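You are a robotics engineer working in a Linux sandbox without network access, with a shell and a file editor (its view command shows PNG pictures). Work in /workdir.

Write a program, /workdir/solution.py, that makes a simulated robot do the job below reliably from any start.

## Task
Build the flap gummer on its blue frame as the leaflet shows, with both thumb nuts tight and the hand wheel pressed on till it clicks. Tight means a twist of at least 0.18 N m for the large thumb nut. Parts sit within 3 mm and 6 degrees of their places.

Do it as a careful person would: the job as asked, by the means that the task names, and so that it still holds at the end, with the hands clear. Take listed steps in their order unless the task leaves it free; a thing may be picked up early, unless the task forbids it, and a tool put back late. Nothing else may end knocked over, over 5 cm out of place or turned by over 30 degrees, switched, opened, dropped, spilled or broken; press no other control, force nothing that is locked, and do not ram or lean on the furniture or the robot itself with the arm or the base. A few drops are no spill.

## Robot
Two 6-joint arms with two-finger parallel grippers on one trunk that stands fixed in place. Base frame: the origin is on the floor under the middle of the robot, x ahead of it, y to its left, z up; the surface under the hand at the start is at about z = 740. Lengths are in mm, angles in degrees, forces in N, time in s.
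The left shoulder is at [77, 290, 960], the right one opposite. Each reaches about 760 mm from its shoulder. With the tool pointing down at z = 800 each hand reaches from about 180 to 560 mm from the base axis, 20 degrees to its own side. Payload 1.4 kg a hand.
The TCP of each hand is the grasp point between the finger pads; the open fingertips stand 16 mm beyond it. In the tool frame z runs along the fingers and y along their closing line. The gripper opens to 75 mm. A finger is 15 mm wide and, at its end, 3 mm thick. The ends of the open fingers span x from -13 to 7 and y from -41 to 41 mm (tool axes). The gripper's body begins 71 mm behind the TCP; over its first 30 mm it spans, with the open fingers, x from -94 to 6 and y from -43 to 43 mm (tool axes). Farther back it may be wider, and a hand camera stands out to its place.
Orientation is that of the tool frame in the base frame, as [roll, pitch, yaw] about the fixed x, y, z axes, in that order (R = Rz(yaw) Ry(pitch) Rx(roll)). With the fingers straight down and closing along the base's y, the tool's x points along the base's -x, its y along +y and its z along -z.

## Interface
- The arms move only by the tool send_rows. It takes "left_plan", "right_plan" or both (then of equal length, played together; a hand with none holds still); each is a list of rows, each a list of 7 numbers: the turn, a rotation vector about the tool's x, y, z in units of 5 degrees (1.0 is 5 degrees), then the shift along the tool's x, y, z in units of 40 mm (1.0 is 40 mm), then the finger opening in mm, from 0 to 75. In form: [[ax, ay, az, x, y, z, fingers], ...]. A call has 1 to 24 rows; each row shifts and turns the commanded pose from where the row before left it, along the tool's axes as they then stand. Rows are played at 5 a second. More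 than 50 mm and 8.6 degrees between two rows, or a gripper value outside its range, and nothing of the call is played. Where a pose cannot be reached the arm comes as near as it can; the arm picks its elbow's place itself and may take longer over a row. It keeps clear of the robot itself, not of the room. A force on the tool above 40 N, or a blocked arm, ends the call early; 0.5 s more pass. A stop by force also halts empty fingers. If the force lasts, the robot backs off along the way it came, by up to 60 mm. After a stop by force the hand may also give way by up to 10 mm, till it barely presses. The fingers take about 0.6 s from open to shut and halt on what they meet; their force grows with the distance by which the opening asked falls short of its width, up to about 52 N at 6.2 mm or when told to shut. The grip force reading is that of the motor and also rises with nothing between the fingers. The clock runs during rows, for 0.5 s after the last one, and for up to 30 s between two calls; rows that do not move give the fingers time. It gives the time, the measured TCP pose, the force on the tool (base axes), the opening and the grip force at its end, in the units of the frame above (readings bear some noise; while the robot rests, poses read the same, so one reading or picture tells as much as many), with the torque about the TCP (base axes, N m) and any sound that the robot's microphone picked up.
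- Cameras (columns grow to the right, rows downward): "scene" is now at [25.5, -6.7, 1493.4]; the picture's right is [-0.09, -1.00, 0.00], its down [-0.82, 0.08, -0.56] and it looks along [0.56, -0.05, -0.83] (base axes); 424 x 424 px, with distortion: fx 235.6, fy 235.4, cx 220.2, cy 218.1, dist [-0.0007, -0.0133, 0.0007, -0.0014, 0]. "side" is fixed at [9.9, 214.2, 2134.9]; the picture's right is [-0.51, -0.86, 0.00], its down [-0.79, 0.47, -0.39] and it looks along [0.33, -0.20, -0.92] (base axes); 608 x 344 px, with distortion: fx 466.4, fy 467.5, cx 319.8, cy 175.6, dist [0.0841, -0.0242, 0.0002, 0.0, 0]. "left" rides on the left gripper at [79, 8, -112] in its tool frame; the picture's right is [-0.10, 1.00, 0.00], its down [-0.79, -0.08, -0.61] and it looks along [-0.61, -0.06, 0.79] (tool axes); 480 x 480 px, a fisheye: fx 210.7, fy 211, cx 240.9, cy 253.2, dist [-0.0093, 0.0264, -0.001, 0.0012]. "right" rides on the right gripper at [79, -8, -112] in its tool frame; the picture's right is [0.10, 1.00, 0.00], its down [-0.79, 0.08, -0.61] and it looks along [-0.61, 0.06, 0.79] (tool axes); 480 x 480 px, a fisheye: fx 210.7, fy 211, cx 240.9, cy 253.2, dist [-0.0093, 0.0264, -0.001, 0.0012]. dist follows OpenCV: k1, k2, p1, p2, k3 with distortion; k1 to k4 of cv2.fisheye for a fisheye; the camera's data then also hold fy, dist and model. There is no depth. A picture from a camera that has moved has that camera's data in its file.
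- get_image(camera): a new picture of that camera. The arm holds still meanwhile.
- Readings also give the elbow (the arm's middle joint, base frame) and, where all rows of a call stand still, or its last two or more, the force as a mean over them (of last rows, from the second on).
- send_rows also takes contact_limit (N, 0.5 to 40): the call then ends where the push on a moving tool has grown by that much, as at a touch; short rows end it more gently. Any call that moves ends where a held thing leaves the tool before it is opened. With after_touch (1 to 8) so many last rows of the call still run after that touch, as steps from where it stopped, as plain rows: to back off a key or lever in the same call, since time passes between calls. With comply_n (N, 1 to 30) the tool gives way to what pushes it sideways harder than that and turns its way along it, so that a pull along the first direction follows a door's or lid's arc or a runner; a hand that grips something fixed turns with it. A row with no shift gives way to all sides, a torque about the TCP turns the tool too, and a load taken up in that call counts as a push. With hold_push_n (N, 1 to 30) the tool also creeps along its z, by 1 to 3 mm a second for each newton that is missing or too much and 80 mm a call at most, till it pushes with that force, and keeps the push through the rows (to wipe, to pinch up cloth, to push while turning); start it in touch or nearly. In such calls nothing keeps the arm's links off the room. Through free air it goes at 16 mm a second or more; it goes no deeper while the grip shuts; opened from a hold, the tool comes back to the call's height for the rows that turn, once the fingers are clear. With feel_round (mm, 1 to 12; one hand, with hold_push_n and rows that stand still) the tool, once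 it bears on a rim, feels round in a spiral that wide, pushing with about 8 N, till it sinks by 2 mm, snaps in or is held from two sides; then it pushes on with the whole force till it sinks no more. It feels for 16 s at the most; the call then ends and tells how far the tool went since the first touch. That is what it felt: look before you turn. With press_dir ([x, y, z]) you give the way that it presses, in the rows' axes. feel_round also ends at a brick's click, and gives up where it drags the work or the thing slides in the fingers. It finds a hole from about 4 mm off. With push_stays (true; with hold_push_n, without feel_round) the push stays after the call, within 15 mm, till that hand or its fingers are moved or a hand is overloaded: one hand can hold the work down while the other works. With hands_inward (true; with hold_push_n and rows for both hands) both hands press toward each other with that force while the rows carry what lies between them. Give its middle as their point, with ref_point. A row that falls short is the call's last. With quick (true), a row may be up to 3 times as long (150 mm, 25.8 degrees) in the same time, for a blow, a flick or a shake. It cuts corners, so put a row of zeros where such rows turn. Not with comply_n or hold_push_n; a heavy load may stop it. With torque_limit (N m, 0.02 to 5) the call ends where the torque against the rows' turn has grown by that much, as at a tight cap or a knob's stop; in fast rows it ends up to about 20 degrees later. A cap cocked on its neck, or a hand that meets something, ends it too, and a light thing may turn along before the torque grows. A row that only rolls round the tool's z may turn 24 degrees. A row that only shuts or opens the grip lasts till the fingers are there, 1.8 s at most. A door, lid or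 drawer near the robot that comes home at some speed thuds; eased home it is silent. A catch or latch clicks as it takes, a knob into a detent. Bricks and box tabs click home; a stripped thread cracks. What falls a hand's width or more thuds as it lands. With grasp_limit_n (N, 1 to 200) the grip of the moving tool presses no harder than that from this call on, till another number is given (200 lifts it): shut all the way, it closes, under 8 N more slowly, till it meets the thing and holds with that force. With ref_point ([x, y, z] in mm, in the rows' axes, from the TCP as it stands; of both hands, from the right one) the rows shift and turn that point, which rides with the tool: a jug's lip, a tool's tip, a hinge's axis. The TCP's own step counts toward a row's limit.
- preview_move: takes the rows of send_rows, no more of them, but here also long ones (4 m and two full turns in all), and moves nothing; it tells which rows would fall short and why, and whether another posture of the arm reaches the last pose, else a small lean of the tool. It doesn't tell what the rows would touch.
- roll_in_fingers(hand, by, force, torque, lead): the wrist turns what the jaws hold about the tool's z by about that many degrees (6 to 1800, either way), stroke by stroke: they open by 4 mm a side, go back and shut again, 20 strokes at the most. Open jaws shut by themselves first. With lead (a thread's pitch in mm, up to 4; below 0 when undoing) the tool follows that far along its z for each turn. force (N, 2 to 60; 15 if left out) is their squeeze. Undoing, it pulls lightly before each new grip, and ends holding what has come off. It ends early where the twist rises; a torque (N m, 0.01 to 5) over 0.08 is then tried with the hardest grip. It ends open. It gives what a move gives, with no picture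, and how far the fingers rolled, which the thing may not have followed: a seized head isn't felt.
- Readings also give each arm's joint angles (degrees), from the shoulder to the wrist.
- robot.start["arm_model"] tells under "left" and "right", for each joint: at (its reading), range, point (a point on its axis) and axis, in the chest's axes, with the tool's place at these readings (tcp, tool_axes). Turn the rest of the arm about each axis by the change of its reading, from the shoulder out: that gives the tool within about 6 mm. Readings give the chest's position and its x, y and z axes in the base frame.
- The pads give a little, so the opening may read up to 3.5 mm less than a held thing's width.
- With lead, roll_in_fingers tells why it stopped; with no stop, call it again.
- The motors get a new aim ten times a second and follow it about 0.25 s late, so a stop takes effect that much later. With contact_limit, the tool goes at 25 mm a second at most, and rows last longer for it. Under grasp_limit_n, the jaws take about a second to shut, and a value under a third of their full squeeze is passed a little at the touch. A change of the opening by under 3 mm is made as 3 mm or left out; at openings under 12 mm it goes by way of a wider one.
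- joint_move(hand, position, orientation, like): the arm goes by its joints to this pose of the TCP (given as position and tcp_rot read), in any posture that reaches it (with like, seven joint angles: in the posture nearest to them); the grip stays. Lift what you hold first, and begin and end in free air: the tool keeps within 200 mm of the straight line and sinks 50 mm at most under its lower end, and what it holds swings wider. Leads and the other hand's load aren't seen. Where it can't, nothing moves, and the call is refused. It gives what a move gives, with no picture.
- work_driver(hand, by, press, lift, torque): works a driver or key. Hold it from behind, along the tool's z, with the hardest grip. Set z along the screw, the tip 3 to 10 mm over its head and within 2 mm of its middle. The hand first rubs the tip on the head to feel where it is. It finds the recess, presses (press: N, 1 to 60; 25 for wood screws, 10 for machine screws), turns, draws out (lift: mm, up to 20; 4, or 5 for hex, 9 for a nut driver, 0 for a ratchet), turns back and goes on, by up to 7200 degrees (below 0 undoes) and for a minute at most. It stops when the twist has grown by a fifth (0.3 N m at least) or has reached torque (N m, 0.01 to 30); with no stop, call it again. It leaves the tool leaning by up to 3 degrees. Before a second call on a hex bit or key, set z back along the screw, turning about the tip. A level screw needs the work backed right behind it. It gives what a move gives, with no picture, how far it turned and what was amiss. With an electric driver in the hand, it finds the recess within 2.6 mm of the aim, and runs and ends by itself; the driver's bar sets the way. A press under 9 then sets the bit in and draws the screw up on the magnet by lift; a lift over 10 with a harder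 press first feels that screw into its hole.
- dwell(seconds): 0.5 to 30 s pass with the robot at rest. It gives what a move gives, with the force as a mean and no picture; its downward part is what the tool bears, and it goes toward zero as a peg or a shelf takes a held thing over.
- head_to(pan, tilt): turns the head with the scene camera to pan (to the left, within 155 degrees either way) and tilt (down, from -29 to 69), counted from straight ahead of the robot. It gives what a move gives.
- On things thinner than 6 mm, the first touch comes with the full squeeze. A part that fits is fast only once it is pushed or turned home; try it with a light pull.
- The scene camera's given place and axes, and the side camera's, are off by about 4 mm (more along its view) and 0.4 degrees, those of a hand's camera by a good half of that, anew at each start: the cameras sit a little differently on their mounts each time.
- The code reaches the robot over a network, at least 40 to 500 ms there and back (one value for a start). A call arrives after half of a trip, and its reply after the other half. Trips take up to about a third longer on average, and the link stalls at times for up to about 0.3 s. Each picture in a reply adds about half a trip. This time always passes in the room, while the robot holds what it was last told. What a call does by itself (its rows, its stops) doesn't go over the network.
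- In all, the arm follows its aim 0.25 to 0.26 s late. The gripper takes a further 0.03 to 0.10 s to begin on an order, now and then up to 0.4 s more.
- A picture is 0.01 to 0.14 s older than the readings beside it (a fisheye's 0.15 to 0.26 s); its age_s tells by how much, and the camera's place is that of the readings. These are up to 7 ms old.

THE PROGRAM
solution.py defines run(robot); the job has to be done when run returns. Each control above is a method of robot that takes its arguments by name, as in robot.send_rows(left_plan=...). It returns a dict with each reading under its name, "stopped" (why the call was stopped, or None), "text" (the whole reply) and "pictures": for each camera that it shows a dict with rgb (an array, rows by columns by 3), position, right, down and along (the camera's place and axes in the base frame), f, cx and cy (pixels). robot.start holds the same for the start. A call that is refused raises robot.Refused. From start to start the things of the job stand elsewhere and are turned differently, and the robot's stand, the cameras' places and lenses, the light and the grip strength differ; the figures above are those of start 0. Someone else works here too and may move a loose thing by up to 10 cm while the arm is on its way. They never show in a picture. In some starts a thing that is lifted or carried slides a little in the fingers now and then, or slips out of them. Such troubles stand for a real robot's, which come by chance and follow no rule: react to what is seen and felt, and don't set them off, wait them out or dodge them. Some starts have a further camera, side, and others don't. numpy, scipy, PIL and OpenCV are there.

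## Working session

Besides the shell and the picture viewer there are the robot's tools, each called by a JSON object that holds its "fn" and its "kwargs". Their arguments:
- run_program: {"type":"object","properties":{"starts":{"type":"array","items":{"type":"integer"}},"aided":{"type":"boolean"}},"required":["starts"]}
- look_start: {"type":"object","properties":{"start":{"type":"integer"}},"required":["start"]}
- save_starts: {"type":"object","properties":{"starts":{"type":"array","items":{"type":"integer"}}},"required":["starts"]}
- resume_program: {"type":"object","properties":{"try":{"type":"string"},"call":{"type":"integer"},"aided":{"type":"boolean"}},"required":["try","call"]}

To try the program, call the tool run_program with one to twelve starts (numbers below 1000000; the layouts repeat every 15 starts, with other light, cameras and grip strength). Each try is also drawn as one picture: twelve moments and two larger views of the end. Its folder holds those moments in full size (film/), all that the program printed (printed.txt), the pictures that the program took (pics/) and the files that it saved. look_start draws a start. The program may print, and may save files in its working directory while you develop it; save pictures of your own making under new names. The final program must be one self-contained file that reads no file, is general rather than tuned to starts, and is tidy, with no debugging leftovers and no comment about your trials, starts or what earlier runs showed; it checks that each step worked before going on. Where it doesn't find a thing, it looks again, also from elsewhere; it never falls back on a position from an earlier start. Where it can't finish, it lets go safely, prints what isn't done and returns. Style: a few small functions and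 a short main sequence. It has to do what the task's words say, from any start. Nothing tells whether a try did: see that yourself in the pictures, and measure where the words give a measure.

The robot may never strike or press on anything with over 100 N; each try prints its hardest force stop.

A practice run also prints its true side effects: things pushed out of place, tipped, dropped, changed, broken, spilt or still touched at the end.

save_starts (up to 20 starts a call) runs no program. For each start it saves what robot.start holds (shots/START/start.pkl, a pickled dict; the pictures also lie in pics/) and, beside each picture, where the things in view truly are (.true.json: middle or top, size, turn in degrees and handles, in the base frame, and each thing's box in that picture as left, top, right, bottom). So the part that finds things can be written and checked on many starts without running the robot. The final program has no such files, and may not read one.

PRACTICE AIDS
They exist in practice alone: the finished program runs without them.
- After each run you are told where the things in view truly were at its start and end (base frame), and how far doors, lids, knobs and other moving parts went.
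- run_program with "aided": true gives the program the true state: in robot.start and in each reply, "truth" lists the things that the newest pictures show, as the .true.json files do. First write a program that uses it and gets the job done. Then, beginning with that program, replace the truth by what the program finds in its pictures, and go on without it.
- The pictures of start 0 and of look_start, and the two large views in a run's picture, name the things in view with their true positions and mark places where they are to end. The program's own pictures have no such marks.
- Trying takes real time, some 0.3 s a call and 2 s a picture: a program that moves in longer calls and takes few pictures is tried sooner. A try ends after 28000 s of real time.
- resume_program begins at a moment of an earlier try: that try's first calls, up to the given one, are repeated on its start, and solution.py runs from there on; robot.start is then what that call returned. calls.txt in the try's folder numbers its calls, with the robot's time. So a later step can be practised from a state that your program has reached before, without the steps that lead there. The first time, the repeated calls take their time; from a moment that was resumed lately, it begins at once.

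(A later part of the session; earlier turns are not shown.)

```bash
cd /workdir; ls; ls src dev runs | head -120; wc -l src/*.py solution.py
```

```text
__pycache__
data
dev
pics
py
runs
shots
solution.py
src
start0
v
dev:
S.py
__pycache__
arm.py
base.py
e1.py
e2.py
e3.py
e4.py
lay.py
lg.sh
m_frame.py
m_frame2.py
m_grip.py
m_grip2.py
m_kin.py
m_long.py
m_long2.py
m_scene.py
m_scene2.py
m_scene3.py
mk.sh
mkworld.py
mtools.py
off.py
replay.py
sv.sh
t_f.py
t_l.py
t_mosaic.py
t_plan.py
t_site.py
t_survey.py
t_truecal.py
t_truecal2.py
t_truecal3.py
tools.py
vis.py
vis0.py
x1.py
x2.py
x3.py
x4.py
x5.py
xlib.py
xrun.py

runs:
002_start2
003_start9
004_start3
005_start8
005_start9
006_start12
006_start8
007_start15
007_start16
007_start17
007_start19
007_start20
007_start22
007_start24
007_start26
007_start27
007_start29
009_start15
009_start16
009_start19
009_start24
009_start29
010_start15
010_start16
010_start19
010_start29
011_start24
012_start24
013_start24
014_start19
014_start24
014_start29
015_start29
016_start24
016_start29

src:
a_geometry.py
b_shapes.py
b_things.py
c_vision.py
d_arm.py
e_finding.py
f_planning.py
g_handling.py
h_survey.py
i_frame.py
j_fasten.py
k_main.py
    81 src/a_geometry.py
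   150 src/b_shapes.py
    93 src/b_things.py
   183 src/c_vision.py
   196 src/d_arm.py
   286 src/e_finding.py
   154 src/f_planning.py
   225 src/g_handling.py
    78 src/h_survey.py
   127 src/i_frame.py
    28 src/j_fasten.py
    49 src/k_main.py
  1790 solution.py
  3440 total
```

```bash
cd /workdir; cat dev/xrun.py dev/x5.py dev/mk.sh dev/lg.sh
```

```text
# ======== development wrapper: logging, checkpoints, resume
import pickle,os,time,glob,sys,traceback
np.set_printoptions(precision=1,suppress=True,linewidth=200)
START=int(os.getcwd().split('start')[-1].split('_')[0])
class Proxy:
    def __init__(s,robot): s.r,s.start,s.Refused,s.n,s.t=robot,robot.start,robot.Refused,0,robot.start['time']
    def __getattr__(s,name):
        def call(**k):
            try: r=getattr(s.r,name)(**k)
            except s.Refused as e: log('   REFUSED',name,e);s.n+=1;raise
            s.n+=1;s.t=r.get('time',s.t)
            extra=[l for l in r['text'].split('\n') if not l.startswith(('time','left_','right_','chest','head','right joints','left joints','left camera','right camera')) and name!='get_image']
            if extra: log('   !',name,' | '.join(extra)[:400])
            if r.get('truth') and name=='get_image': s.truth=r['truth']
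            dump(('call',s.n,name,{a:b for a,b in k.items()},{a:b for a,b in r.items() if a not in('pictures','truth','text')}))
            return r
        return call
LOG=open('log.txt','w');DUMP=open('dump.pkl','wb');PX=None
def log(*a): _print(f'[{PX.n:4d} {PX.t:6.1f}]',*a,file=LOG,flush=True)
_print=print
def print(*a): log('PRINT',*a)
def dump(x): pickle.dump(x,DUMP);DUMP.flush()
def logged(name,show=lambda r,*a,**k:''):
    f=globals()[name]
    def g(*a,**k):
        t0=time.process_time()
        try: r=f(*a,**k)
        except Trouble as e: log(name,'TROUBLE',e);raise
        t0=time.process_time()-t0
        log(name,show(r,*a,**k),f'cpu{t0:.0f}' if t0>5 else '');return r
    globals()[name]=g
NM={'gummer frame':'frame','bearing block':'block','brass gumming roller':'brass roller','red pressure roller':'red roller','paste trough':'trough','wiper bar':'wiper','feed table':'table','guide fence':'fence','cap plate':'cap','rubber buffer':'buffer','large thumb nut':'nut','hand wheel':'wheel'}
def true_rel(kind,where):
    T=getattr(PX,'truth',None)
    if not isinstance(T,list): return ''
    F=[t for t in T if NM.get(t['name'])=='frame'];c=[t for t in T if NM.get(t['name'])==kind and norm(t['centre']-where[:3,3])<50]
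    if not F or not c: return ''
    t=min(c,key=lambda t:norm(t['centre']-where[:3,3]));p=carry(inv(on_bench(*F[0]['centre'][:2],F[0]['yaw'])@shift(0,-.85)),t['centre'])[0]
    return f"TRUE {p[:2]} foot {t['foot_top_z'][0]-740:.0f} tilt {t['tilt']}"
_track=track
def track(work,view,thing,spread,reach=0,guess=None):
    before=thing.pose;f=_track(work,view,thing,spread,reach,guess);h=view.hand
    rel=inv(work.frame.pose)@f.pose
    log('   fit',thing.kind,'%.2f'%f.share,'moved',difference(before,f.pose),('in frame',np.r_[rotvec(alike(thing.kind,rel,np.eye(4))),rel[:3,3]]) if thing.on else 'z %.1f'%(f.pose[2,3]-740),true_rel(thing.kind,f.pose) if thing.on else '')
    dump(('fit',PX.n,h.name,view.joints,h.gap,h.offsets,h.mount,thing.kind,before,f.pose,f.share,np.array(spread),[(t.kind,t.pose) for t in work.besides(thing)]));return f
_look=Hand.look
def look(h):
    v=_look(h);dump(('look',PX.n,h.name,v.joints,h.gap,h.offsets,h.mount));return v
Hand.look=look
_settle=Hand.settle
def settle(h,goal,place,spread,dip=False,tries=6):
    n=PX.n;_settle(h,goal,place,spread,dip,tries);here=carry(h.pose@inv(goal),place)[0];e=np.r_[rotvec(goal@inv(h.pose)),place-here]
    if dip: J=h.slopes(h.joints,here)[1];e=e-J*e[5]/J[5]
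    log('   settle',PX.n-n,'calls, left',e)
Hand.settle=settle
_dip=Hand.dip
def dip(h,place,depth):
    z=h.pose[2,3];_dip(h,place,depth);log('   dip %.1f went %.1f'%(depth,z-h.pose[2,3]),'F',h.reply[h.name+'_force'])
Hand.dip=dip
_grip=Hand.grip
def grip(h,o): _grip(h,o);log('   grip %.0f'%o,'->',h.gap,h.reply[h.name+'_grip_force'],'z %.1f'%(h.pose[2,3]-740),'F',h.reply[h.name+'_force'])
Hand.grip=grip
_glide=Hand.glide
def glide(h,path,*a):
    _glide(h,path,*a)
    if h.lead.any(): log('   push lead',h.lead,'short',path[-1]-h.joints,'off',difference(h.tool_at(path[-1]),h.pose),'gap',h.gap,'F',h.reply[h.name+'_force'],h.reply[h.name+'_wrist_torque'])
Hand.glide=glide
def yawof(p): return np.r_[p[:2,3],np.degrees(np.arctan2(p[1,0],p[0,0]))].round()
def showleg(l): return f"{l.hand.name[0]} w{l.grasp.width} t{np.degrees(np.arccos(-l.grasp.tool[2,2])):.0f} c{l.grasp.cost:.0f} {l.source[:2,3].round()}>{l.target[:2,3].round()} q{l.hand.joints_for(l.target@l.grasp.tool).round()}"
logged('plan',lambda r,w,p,*a:f'{p.kind} {r[0]:.1f} '+' || '.join(map(showleg,r[1])))
logged('lower',lambda r,h,g,*a:f'off {difference(g,h.pose)}')
logged('choose_site',lambda r,w:f'{yawof(r[0])} > {yawof(r[-1])} {len(r)} way {[p.kind for p in in_the_way(w,r)]}')
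logged('best_handle',lambda r,w,p:f'{r[0].name} {r[1][:3,3]} z{r[1][:3,2]} {r[2]} of {len(p)}')
logged('identify',lambda r,t,k,p,*a:f'{k} {p[:2].round()} {r[0]:.2f}')
def things_(r,w,*a):
    dump(('world',PX.n,[(t.kind,t.pose,t.on is w.frame) for t in w.things],w.bench.__dict__,[(h.offsets,h.mount) for h in w.hands]))
    return f'{len(w.things)} missing {[k for k in KINDS if missing(w.things,k)]} offsets {w.hands[0].offsets} {w.hands[1].offsets}'
logged('survey',things_);logged('search',things_)
for n_ in('set_down','mount','enter','drag','take_frame','recover','press_on','screw_on'): logged(n_)
for n_ in('seated','pick'): logged(n_,lambda r,*a:r)
def checkpoint(work,tag):
    r=[h.robot for h in work.hands]
    state=dict(hands=[{k:v for k,v in h.__dict__.items() if k not in('held','reply','robot')} for h in work.hands],tag=tag,n=PX.n,bench=work.bench and work.bench.__dict__,
               things=[(t.kind,t.local,None if t.on is None else 'frame' if t.on is work.frame else t.on.name) for t in work.things],
               more={k:v for k,v in work.__dict__.items() if k not in('hands','things','frame','bench')})
    import gzip;pickle.dump(state,gzip.open(f'/workdir/data/ck/{START}_{PX.t:.1f}.pkl','wb',1));log('CHECKPOINT',tag)
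def restore(robot):
    import gzip;st=pickle.load(gzip.open(max((f for f in glob.glob(f'/workdir/data/ck/{START}_*.pkl') if -.1<PX.t-float(f.split('_')[-1][:-4])<.9),key=os.path.getmtime),'rb'))
    w=Work.__new__(Work);w.hands=[];w.things=[];w.__dict__.update(st['more']);PX.n=st['n'];w.bench=Bench.__new__(Bench);w.bench.__dict__=st['bench']
    for d in st['hands']:
        h=Hand.__new__(Hand);h.__dict__.update(d);h.robot=robot;h.held=None;h.reply=robot.start;w.hands.append(h)
    for k,local,on in st['things']:
        t=Thing(k,local);w.things.append(t);w.frame=w.things[0]
        if on: t.on=w.frame if on=='frame' else w.hands[on=='right']
        if on and on!='frame': t.on.held=t
    return w,st['tag']
def begin(robot):
    global PX
    PX=Proxy(robot)
    if PX.t>0: return restore(PX)
    return Work(PX),None
def stages(robot,steps,limit=1e9):
    """steps: list of 'survey','frame' or indices of STEPS"""
    work,tag=begin(robot);todo=steps[steps.index(tag):] if tag is not None else steps
    try:
        for step in todo:
            if PX.t>limit: break
            if step!='survey': checkpoint(work,step)
            if step=='survey': survey(work)
            elif step=='frame': bring_frame(work)
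            elif callable(globals().get(step)): globals()[step](work)
            else: deliver(work,*STEPS[step])
        else: checkpoint(work,'end');log('ALL DONE')
    except Exception as e: log('END',traceback.format_exc()[-600:] if not isinstance(e,Trouble) else e);_print('END',repr(e)[:200])
    return work
def nut_try(work, hand, seat):
    part=hand.held;R=hand.robot
    arrive(work, hand, shift(z=168 - seat[2,3]) @ seat)
    mouth=shift(z=138-seat[2,3])@seat
    lower(hand, holding(hand, work.frame.pose @ shift(z=7) @ mouth));line_up(work,hand,mouth,True)
    hand.dip(part.place, work.in_frame(part)[2] - 138 + 12);log('NUT at',work.in_frame(part),'tcp',(inv(work.frame.pose)@hand.pose)[:3,3],'q',hand.joints)
    v=hand.look();see_held(work,v);see_frame(work,v)
    hand.held=None;part.put(part.pose,work.frame)
    for i in range(9):
        hand.read(R.roll_in_fingers(hand=hand.name,by=360 if i<2 else 900,force=15,torque=.25,lead=1.0));hand.opening=hand.gap
        log('ROLL tcp',(inv(work.frame.pose)@hand.pose)[:3,3],'q',hand.joints,'gap',hand.gap,hand.reply[hand.name+'_wrist_torque'])
        v=hand.look()
        try:
            see_frame(work,v)
        except Trouble: pass
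        fs=[refine(v,part.shape,work.frame.pose@shift(z=z-seat[2,3])@seat,[1,1,.01,1,1,2],work.besides(part)) for z in (126,130,134,138)]
        f=max(fs,key=lambda f:f.share);log('NUT seen %.2f'%f.share,(inv(work.frame.pose)@f.pose)[:3,3])
        if 'twist' in hand.reply['text'] and i>1 and 'no ' not in hand.reply['text']: break
    hand.jump(hand.joints);release(hand)
screw_on=nut_try
def run(robot):
    if START in (39,54): stages(robot,['survey','frame',8,10,12] if START==39 else ['survey','frame',0,1,3,14,15,16],800)
    else: stages(robot,['survey','frame',*range(12)],620)
#!/bin/bash
# usage: dev/mk.sh [extra files]  -> solution.py = src/*.py + extra
cd /workdir; cat src/[a-y]_*.py "$@" > solution.py; cat src/[a-y]_*.py > dev/S.py; python3 -m py_compile solution.py
#!/bin/bash
# compact log view: lg.sh run from to
awk -v a=${2:-0} -v b=${3:-99999} '{n=substr($0,2,4)+0} n>=a&&n<=b' /workdir/runs/$1/log.txt | sed -E "s/\('in frame', array\(/@/; s/\)\)//; s/, +/ /g; s/ +/ /g; s/\[ /[/g; s/ \]/]/g; s/-0\. /0 /g; s/\. / /g; s/\.\]/]/g; s/^\[([0-9]+) [0-9.]+\]/\1/" | cut -c1-${W:-170}
```

```bash
cd /workdir; cat src/a_geometry.py src/b_shapes.py src/b_things.py
```

```text
"""Builds the flap gummer with two soft arms, guided by the hand cameras. Lengths in mm, angles in degrees."""
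import collections
import contextlib
import functools
import itertools

import cv2
import numpy as np
from scipy.optimize import least_squares
from scipy.spatial import ConvexHull
from scipy.spatial.transform import Rotation

BENCH = 740.0
DOWN = np.diag([-1.0, 1, -1])
UP = np.array([0.0, 0, 1])


class Trouble(Exception):
    """A step did not work out."""


# ---------------------------------------------------------------- geometry

def turn(vector):
    return Rotation.from_rotvec(np.array(vector, float), degrees=True).as_matrix()


def rotvec(rotation):
    return Rotation.from_matrix(rotation[..., :3, :3]).as_rotvec(degrees=True)


def about(axis, angle):
    return turn(np.multiply.outer(angle, np.eye(3)["xyz".index(axis)]))


def pose(rotation=np.eye(3), place=(0, 0, 0)):
    out = np.zeros(np.broadcast_shapes(np.shape(rotation)[:-2], np.shape(place)[:-1]) + (4, 4))
    out[..., :3, :3], out[..., :3, 3], out[..., 3, 3] = rotation, place, 1
    return out


def shift(x=0, y=0, z=0):
    return pose(place=(x, y, z))


def on_bench(x, y, yaw):
    return pose(about("z", yaw), np.stack(np.broadcast_arrays(x, y, BENCH), -1))


def nudge(six):
    """The pose for a rotation vector and a shift."""
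    return pose(turn(six[:3]), six[3:])


def difference(a, b):
    """The rotation vector and shift, in a's axes, that lead from a to b."""
    step = inv(a) @ b
    return np.concatenate([rotvec(step), step[..., :3, 3]], -1)


def carry(where, points):
    return np.asarray(points) @ np.swapaxes(where[..., :3, :3], -1, -2) + where[..., None, :3, 3]


def unit(vector):
    return vector / (norm(vector)[..., None] + 1e-12)


def norm(vector):
    return np.linalg.norm(vector, axis=-1)


def line(a, b, step=12.0):
    """Poses on the straight way from a to b, without a."""
    six = difference(a, b)
    count = int(max(norm(six[3:]) / step, norm(six[:3]) / 4)) + 1
    return [a @ nudge(six * (i + 1) / count) for i in range(count)]


inv = np.linalg.inv


# ---------------------------------------------------------------- shapes

# Red against blue, green against purple, and lightness, all relative to the bench; nan stands for any.
ANY = np.nan
COLOURS = dict(bench=(0, 0, 0), blue=(-.55, -.05, ANY), bronze=(.95, -.1, ANY), brass=(.8, .15, ANY),
               red=(.75, -.4, ANY), orange=(1, -.28, ANY), yellow=(1.1, .25, ANY), wood=(.55, -.08, ANY),
               cream=(.1, 0, 1), steel=(0, 0, ANY), black=(0, 0, -1), hole=(ANY, ANY, -2), finger=(0, 0, -1))
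TINTS = np.array(list(COLOURS.values()), float)
FINGER = list(COLOURS).index("finger")


class Solid:
    """A convex solid between two rings of corners."""

    def __init__(self, lower, upper, colour, bevel=0.0):
        count = len(lower)
        self.colour, self.bevel = list(COLOURS).index(colour), bevel
        self.corners = c = np.vstack([lower, upper]).astype(float)
        i = np.arange(count)
        j = (i + 1) % count
        lids = [np.cross(c[k + 1] - c[k], c[k + count // 2 + 1] - c[k]) for k in (0, count)]
        normals, anchors = unit(np.vstack([np.cross(c[j] - c[i], c[i + count] - c[i]), *lids])), c[np.r_[i, 0, count]]
        self.normals = normals * np.sign(((anchors - c.mean(0)) * normals).sum(1))[:, None]
        self.offsets = (self.normals * anchors).sum(1)
        self.faces = [*c[np.c_[i, j, j + count, i + count]], c[:count], c[count:]]
        self.edges = c[np.c_[np.r_[i, i + count, i], np.r_[j, j + count, i + count]]]
        self.sides = self.normals[np.c_[np.r_[i, i, i], np.r_[0 * i + count, 0 * i + count + 1, (i - 1) % count]]]


class Shape:
    """Some solids, with points along their edges."""

    def __init__(self, *solids, step=2.0):
        self.solids = solids
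        self.normals, self.offsets, self.corners, edges, sides = (
            np.concatenate([getattr(solid, name) for solid in solids])
            for name in ("normals", "offsets", "corners", "edges", "sides"))
        self.low, self.high = self.corners.min(0), self.corners.max(0)
        self.middle, self.radius = (self.low + self.high) / 2, norm(self.high - self.low) / 2
        self.first = np.cumsum([0] + [len(solid.offsets) for solid in solids[:-1]])
        along = edges[:, 1] - edges[:, 0]
        counts = np.ceil(norm(along) / step).astype(int) * (norm(along) > .5)
        edge = np.repeat(np.arange(len(edges)), counts)
        share = np.concatenate([(np.arange(count) + .5) / count for count in counts if count])
        self.points = edges[edge, 0] + share[:, None] * along[edge]
        self.tangents, self.sides = unit(along[edge]), sides[edge]
        self.bevels = np.concatenate([[solid.bevel] * len(solid.edges) for solid in solids])[edge]

    def outline(self, eye):
        """Points, directions and bevels of the edges that would show from eye if nothing hid them."""
        facing = np.einsum("ijk,ik->ij", self.sides, eye - self.points) > 0
        rim, both, flat = facing[:, 0] ^ facing[:, 1], self.sides.sum(1), self.sides.prod(1).sum(1)
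        outward = unit(np.cross(self.tangents, eye - self.points))
        outward = np.where(rim[:, None], outward * np.sign((outward * both).sum(1))[:, None], unit(both))
        points = self.points + self.bevels[:, None] * (outward - both / (1 + flat)[:, None])
        shown = rim | (facing.all(1) & (flat < .8))
        return points[shown], self.tangents[shown], self.bevels[shown]


def span(size):
    return (-size, size) if np.isscalar(size) else size


def prism(x, outline, colour, bevel=0.0):
    return Solid(*[[(end, y, z) for y, z in outline] for end in span(x)], colour, bevel)


def box(x, y, z, colour, bevel=0.0):
    y, z = span(y), span(z)
    return prism(x, [(y[0], z[0]), (y[1], z[0]), (y[1], z[1]), (y[0], z[1])], colour, bevel)


def circle(radius):
    count = 12 if radius < 5 else 24
    angles = np.arange(count) * 2 * np.pi / count
    return np.c_[np.cos(angles), np.sin(angles)] * radius * 2 / (1 + np.cos(np.pi / count))


def peg(x, y, z, radius, colour):
    return Solid(*[[(x + u, y + v, end) for u, v in circle(radius)] for end in z], colour)


def hole(x, y, z, radius):
    return peg(x, y, (z - .3, z + .1), radius, "hole")


def axle(x, radius, colour="steel"):
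    return prism(x, circle(radius), colour)


def frame_end(s):
    """Posts, lugs, pins and stud at one end of the frame: x runs along the rollers, y from the label to the back."""
    x, base, top = (s * 83.4, s * 96.7), 21.8, 108
    outlines = ([(-14.5, base), (5.3, base), (5.3, 105), (2.3, top), (-14.5, top)],
                [(25.5, base), (45.3, base), (45.3, top), (28.5, top), (25.5, 105)],
                [(45.3, base), (48.8, base), (48.8, 58), (45.3, 61)],
                [(57.8, base), (67.3, base), (67.3, 60), (60.8, 60), (57.8, 57)])
    blocks = ((x, (5.3, 25.5), 45), (x, (48.8, 57.8), 48.5), ((s * 59.2, s * 72.5), (-61, -15.9), 64),
              ((s * 42.4, s * 58), (-13.6, -10.8), 26), ((s * 42.4, s * 58), (41.5, 45.2), 26),
              ((s * 77.1, s * 80.6), (.3, 30), 26))
    pins = ((90, 35.4, (top, 136.5), 2.9), (90, -4.6, (top, 120), 2.5),
            (66, -51.1, (64, 83.6), 2.5), (66, -23.1, (64, 83.6), 2.5))
    return ([prism(x, outline, "blue") for outline in outlines]
            + [box(u, v, (base, height), "blue") for u, v, height in blocks]
            + [peg(s * u, v, z, radius, "steel") for u, v, z, radius in pins])


def finger(s, gap, more=0.0, colour="finger"):
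    """One finger in the tool's axes, grown by more."""
    rings = [[(x, s * (gap / 2 + y), z) for x, y in ((back - more, -more), (5.5 + more, -more),
                                                     (5.5 + more, thick + more), (back - more, thick + more))]
             for z, back, thick in ((16 + more, -5, 3), (-10, -26, 9), (-35, -45, 20), (-52, -83, 28), (-64, -90, 28))]
    return [Solid(a, b, colour) for a, b in zip(rings, rings[1:])]


@functools.lru_cache
def finger_points(gap):
    return Shape(*finger(-1, gap), *finger(1, gap), step=7).points


BOTH = (-1, 1)
PALM = [box((-90, 3), 44, (-90, -68), "finger"), peg(-44, 0, (-250, -90), 30, "finger")]
CAMERA = Solid(*[[(x, y, z) for x, z in ((90, -102), (106, -124), (84, -141), (67, -120))] for y in (-22, 22)], "finger")
HOUSING = Shape(*PALM, CAMERA, box((-45, -12), 22, (-90, -68), "finger"), box((3, 70), 15, (-140, -120), "finger"), step=16).points
SHAPES = {
    "frame": Shape(box(105, (-69.5, 71.2), (0, 21.8), "blue", 2.4), *frame_end(-1), *frame_end(1), step=2.5),
    "block": Shape(box(10.3, 5.4, (0, 4), "bronze"),
                   *[prism(10.3, [(s * 5.4, 0), (s * 9.6, 0), (s * 9.6, 30.6), (s * 7, 30.6), (s * 5.4, 29)], "bronze")
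                     for s in BOTH],
                   *[box((t * 7.6, t * 10.3), (s * 9.6, s * 13.3), (0, 30.6), "bronze") for s in BOTH for t in BOTH]),
    "trough": Shape(box(74.5, 23.5, (0, 1.5), "steel"), *[box(75.8, (s * 23.5, s * 25), (0, 22.8), "steel") for s in BOTH],
                    *[box((s * 74.3, s * 75.8), 23.5, (0, 22.8), "steel") for s in BOTH]),
    "brass roller": Shape(axle(69, 17, "brass"), axle(78.2, 7.6), axle(102.8, 4.9), axle((102, 106), 7.3),
                          axle((106, 119), 3.7)),
    "red roller": Shape(axle(69, 13.9, "red"), axle(78.2, 7.6), axle(102.8, 4.9)),
    "wiper": Shape(box(100, 4.1, (0, 22), "steel"), box(81.5, (-20.6, -4.1), (5, 6.6), "yellow")),
    "cap": Shape(box(11, 28.9, (0, 8.4), "steel"), hole(0, -20, 8.4, 3.35), hole(0, 20, 8.4, 3.35)),
    "buffer": Shape(peg(0, 0, (0, 9.3), 9, "black"), hole(0, 0, 9.3, 3.3)),
    "nut": Shape(peg(0, 0, (0, 12.1), 12.5, "brass"), hole(0, 0, 12.1, 2.95)),
    "wheel": Shape(peg(0, 0, (15, 23), 27, "black"), peg(0, 0, (0, 15), 9, "black"), peg(0, 0, (22, 23.2), 6, "brass")),
    "table": Shape(box(79.9, 28, (0, 5.8), "cream"), *[hole(s * 66, t * 14, 5.8, 3.4) for s in BOTH for t in BOTH]),
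    "fence": Shape(box(7, 25.8, (0, 15.6), "orange"), hole(0, -14, 15.6, 3.4), hole(0, 14, 15.6, 3.4)),
    "mount": Shape(box((-60, 175), 435, (0, 160), "black"), step=20),
    "rest": Shape(box(80, 28, (0, 14), "wood")),
    "rack": Shape(box(100, 74.5, (0, 3.6), "wood"),
                  *[box((s * 83.5, s * 93.5), (y + t * 5, y + t * 15), (3.6, 29), "wood")
                    for s in BOTH for t in BOTH for y in (-40, 40)]),
}



# ---------------------------------------------------------------- the kit

# count: how many there are. rest: the height of the shape's origin when it lies ready. level, colour: where in the
# shape it is sought, and what shows there. period: the turn after which it looks the same (0: round). weight: in N.
# grips: the axis that the fingers close along, the width there, the height of the pads, the lowest level for the
# fingertips, and how far off the middle they may be. gates: the heights in the frame at which it enters a fit.
Kind = collections.namedtuple("Kind", "count rest level colour period weight grips gates", defaults=(0, (), ()))
KINDS = {
    "frame": Kind(1, 0, 21.8, "blue", 360),
    "block": Kind(4, 0, 15, "bronze", 180, .8, [("x", 20.6, 24, 1, 0), ("y", 26.6, 24, 1, 0)], [106]),
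    "trough": Kind(1, 0, 22.8, "steel", 180, 1, [("y", 50, 14, 6, 60)], [110, 78, 28]),
    "brass roller": Kind(1, 25, 0, "brass", 360, 7, [("y", 34, -2, -12, 20)], [114, 81]),
    "wiper": Kind(1, 0, 6.6, "yellow", 360, 2, [("y", 8.2, 15, 11, 40)], [103, 59]),
    "red roller": Kind(1, 25, 0, "red", 180, 2, [("y", 27.8, -1, -12, 40)], [114]),
    "cap": Kind(2, 0, 8.4, "steel", 180, .6, [("x", 22, 4, .5, 18), ("y", 57.8, 4, .5, 0)], [138, 120]),
    "buffer": Kind(2, 0, 9.3, "black", 0, 0, [("y", 18, 4, 1, 0)], [138]),
    "nut": Kind(2, 0, 12.1, "brass", 0, .4, [("y", 25, 6, 2, 0)], [138]),
    "wheel": Kind(1, 0, 23, "black", 0, .5, [("y", 54, 19, 2, 0)]),
    "table": Kind(1, 14, 5.8, "cream", 180, .7, [("y", 56, 3, -1, 60)], [85]),
    "fence": Kind(2, 0, 15.6, "orange", 180, .2, [("x", 14, 9, 2, 16), ("y", 51.6, 9, 2, 0)], [85]),
}
# How the parts may come to lie after a fall, as turns of their shapes.
FALLS = {"block": [(90, 0, 0), (0, 90, 0), (180, 0, 0)], "fence": [(0, 90, 0)], "buffer": [(90, 0, 0)], "nut": [(90, 0, 0)],
         "wheel": [(40, 0, 0), (180, 0, 0)], "table": [(0, 0, 0)], "brass roller": [(0, 0, 0)], "red roller": [(0, 0, 0)]}
# The leaflet's steps: each part with its seat in the frame's axes.
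STEPS = [
    *[("block", shift(s * 90, 15.4, 45.5)) for s in BOTH],
    ("trough", shift(0, 15.4, 23)),
    ("brass roller", shift(0, 15.4, 55)),
    ("wiper", shift(0, 53.3, 48.5)),
    *[("block", shift(s * 90, 15.4, 76.5)) for s in BOTH],
    ("red roller", shift(0, 15.4, 86)),
    *[("cap", shift(s * 90, 15.4, 108)) for s in BOTH],
    *[("buffer", shift(s * 90, 35.4, 116.4)) for s in BOTH],
    *[("nut", shift(s * 90, 35.4, 125.7)) for s in BOTH],
    ("wheel", pose(about("y", 90), (106, 15.4, 55))),
    ("table", shift(0, -37.1, 64)),
    *[("fence", shift(s * 66, -37.1, 69.8)) for s in BOTH],
]


class Thing:
    """A thing on the bench, or one that rides on a hand or on the frame."""

    def __init__(self, kind, where):
        self.kind, self.shape, self.on, self.local = kind, SHAPES[kind], None, where

    @property
    def pose(self):
        return self.on.pose @ self.local if self.on else self.local

    @property
    def place(self):
        return self.pose[:3, 3]

    @property
    def corners(self):
        return carry(self.pose, self.shape.corners)

    def put(self, where, on=None):
        self.on, self.local = on, inv(on.pose) @ where if on else where


@functools.lru_cache
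def symmetries(kind):
    """The turns that leave a part as it was."""
    period = KINDS[kind].period or 15
    rolls = np.arange(0, 360, 15) if "roller" in kind else [0]
    return pose(about("z", np.arange(0, 360, period))[:, None] @ about("x", rolls)).reshape(-1, 4, 4)


def alike(kind, where, wanted):
    """Of the poses that are as good as where, the one that is turned most like wanted."""
    poses = where @ symmetries(kind)
    return poses[(poses * wanted)[:, :3, :3].sum((1, 2)).argmax()]


def stances(kind):
    """The ways a thing may rest on the bench; in the first it lies ready."""
    shape, fallen = SHAPES[kind], [turn(fall) for fall in FALLS.get(kind, ())]
    return [shift(z=KINDS[kind].rest), *[pose(r, [*-r[:2] @ shape.middle, -(shape.corners @ r[2]).min()]) for r in fallen]]


def levelled(kind, where):
    """The pose of a thing that rests on the bench, nearest to a measured one."""
    ways = (np.array(stances(kind))[:, None] @ symmetries(kind)).reshape(-1, 4, 4)
    flat = where @ inv(ways)
    yaws = np.degrees(np.arctan2(flat[:, 1, 0] - flat[:, 0, 1], flat[:, 0, 0] + flat[:, 1, 1]))
    poses = on_bench(0, 0, yaws) @ ways
    poses[:, :2, 3] = where[:2, 3]
    return poses[norm(difference(where, poses)).argmin()]
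```

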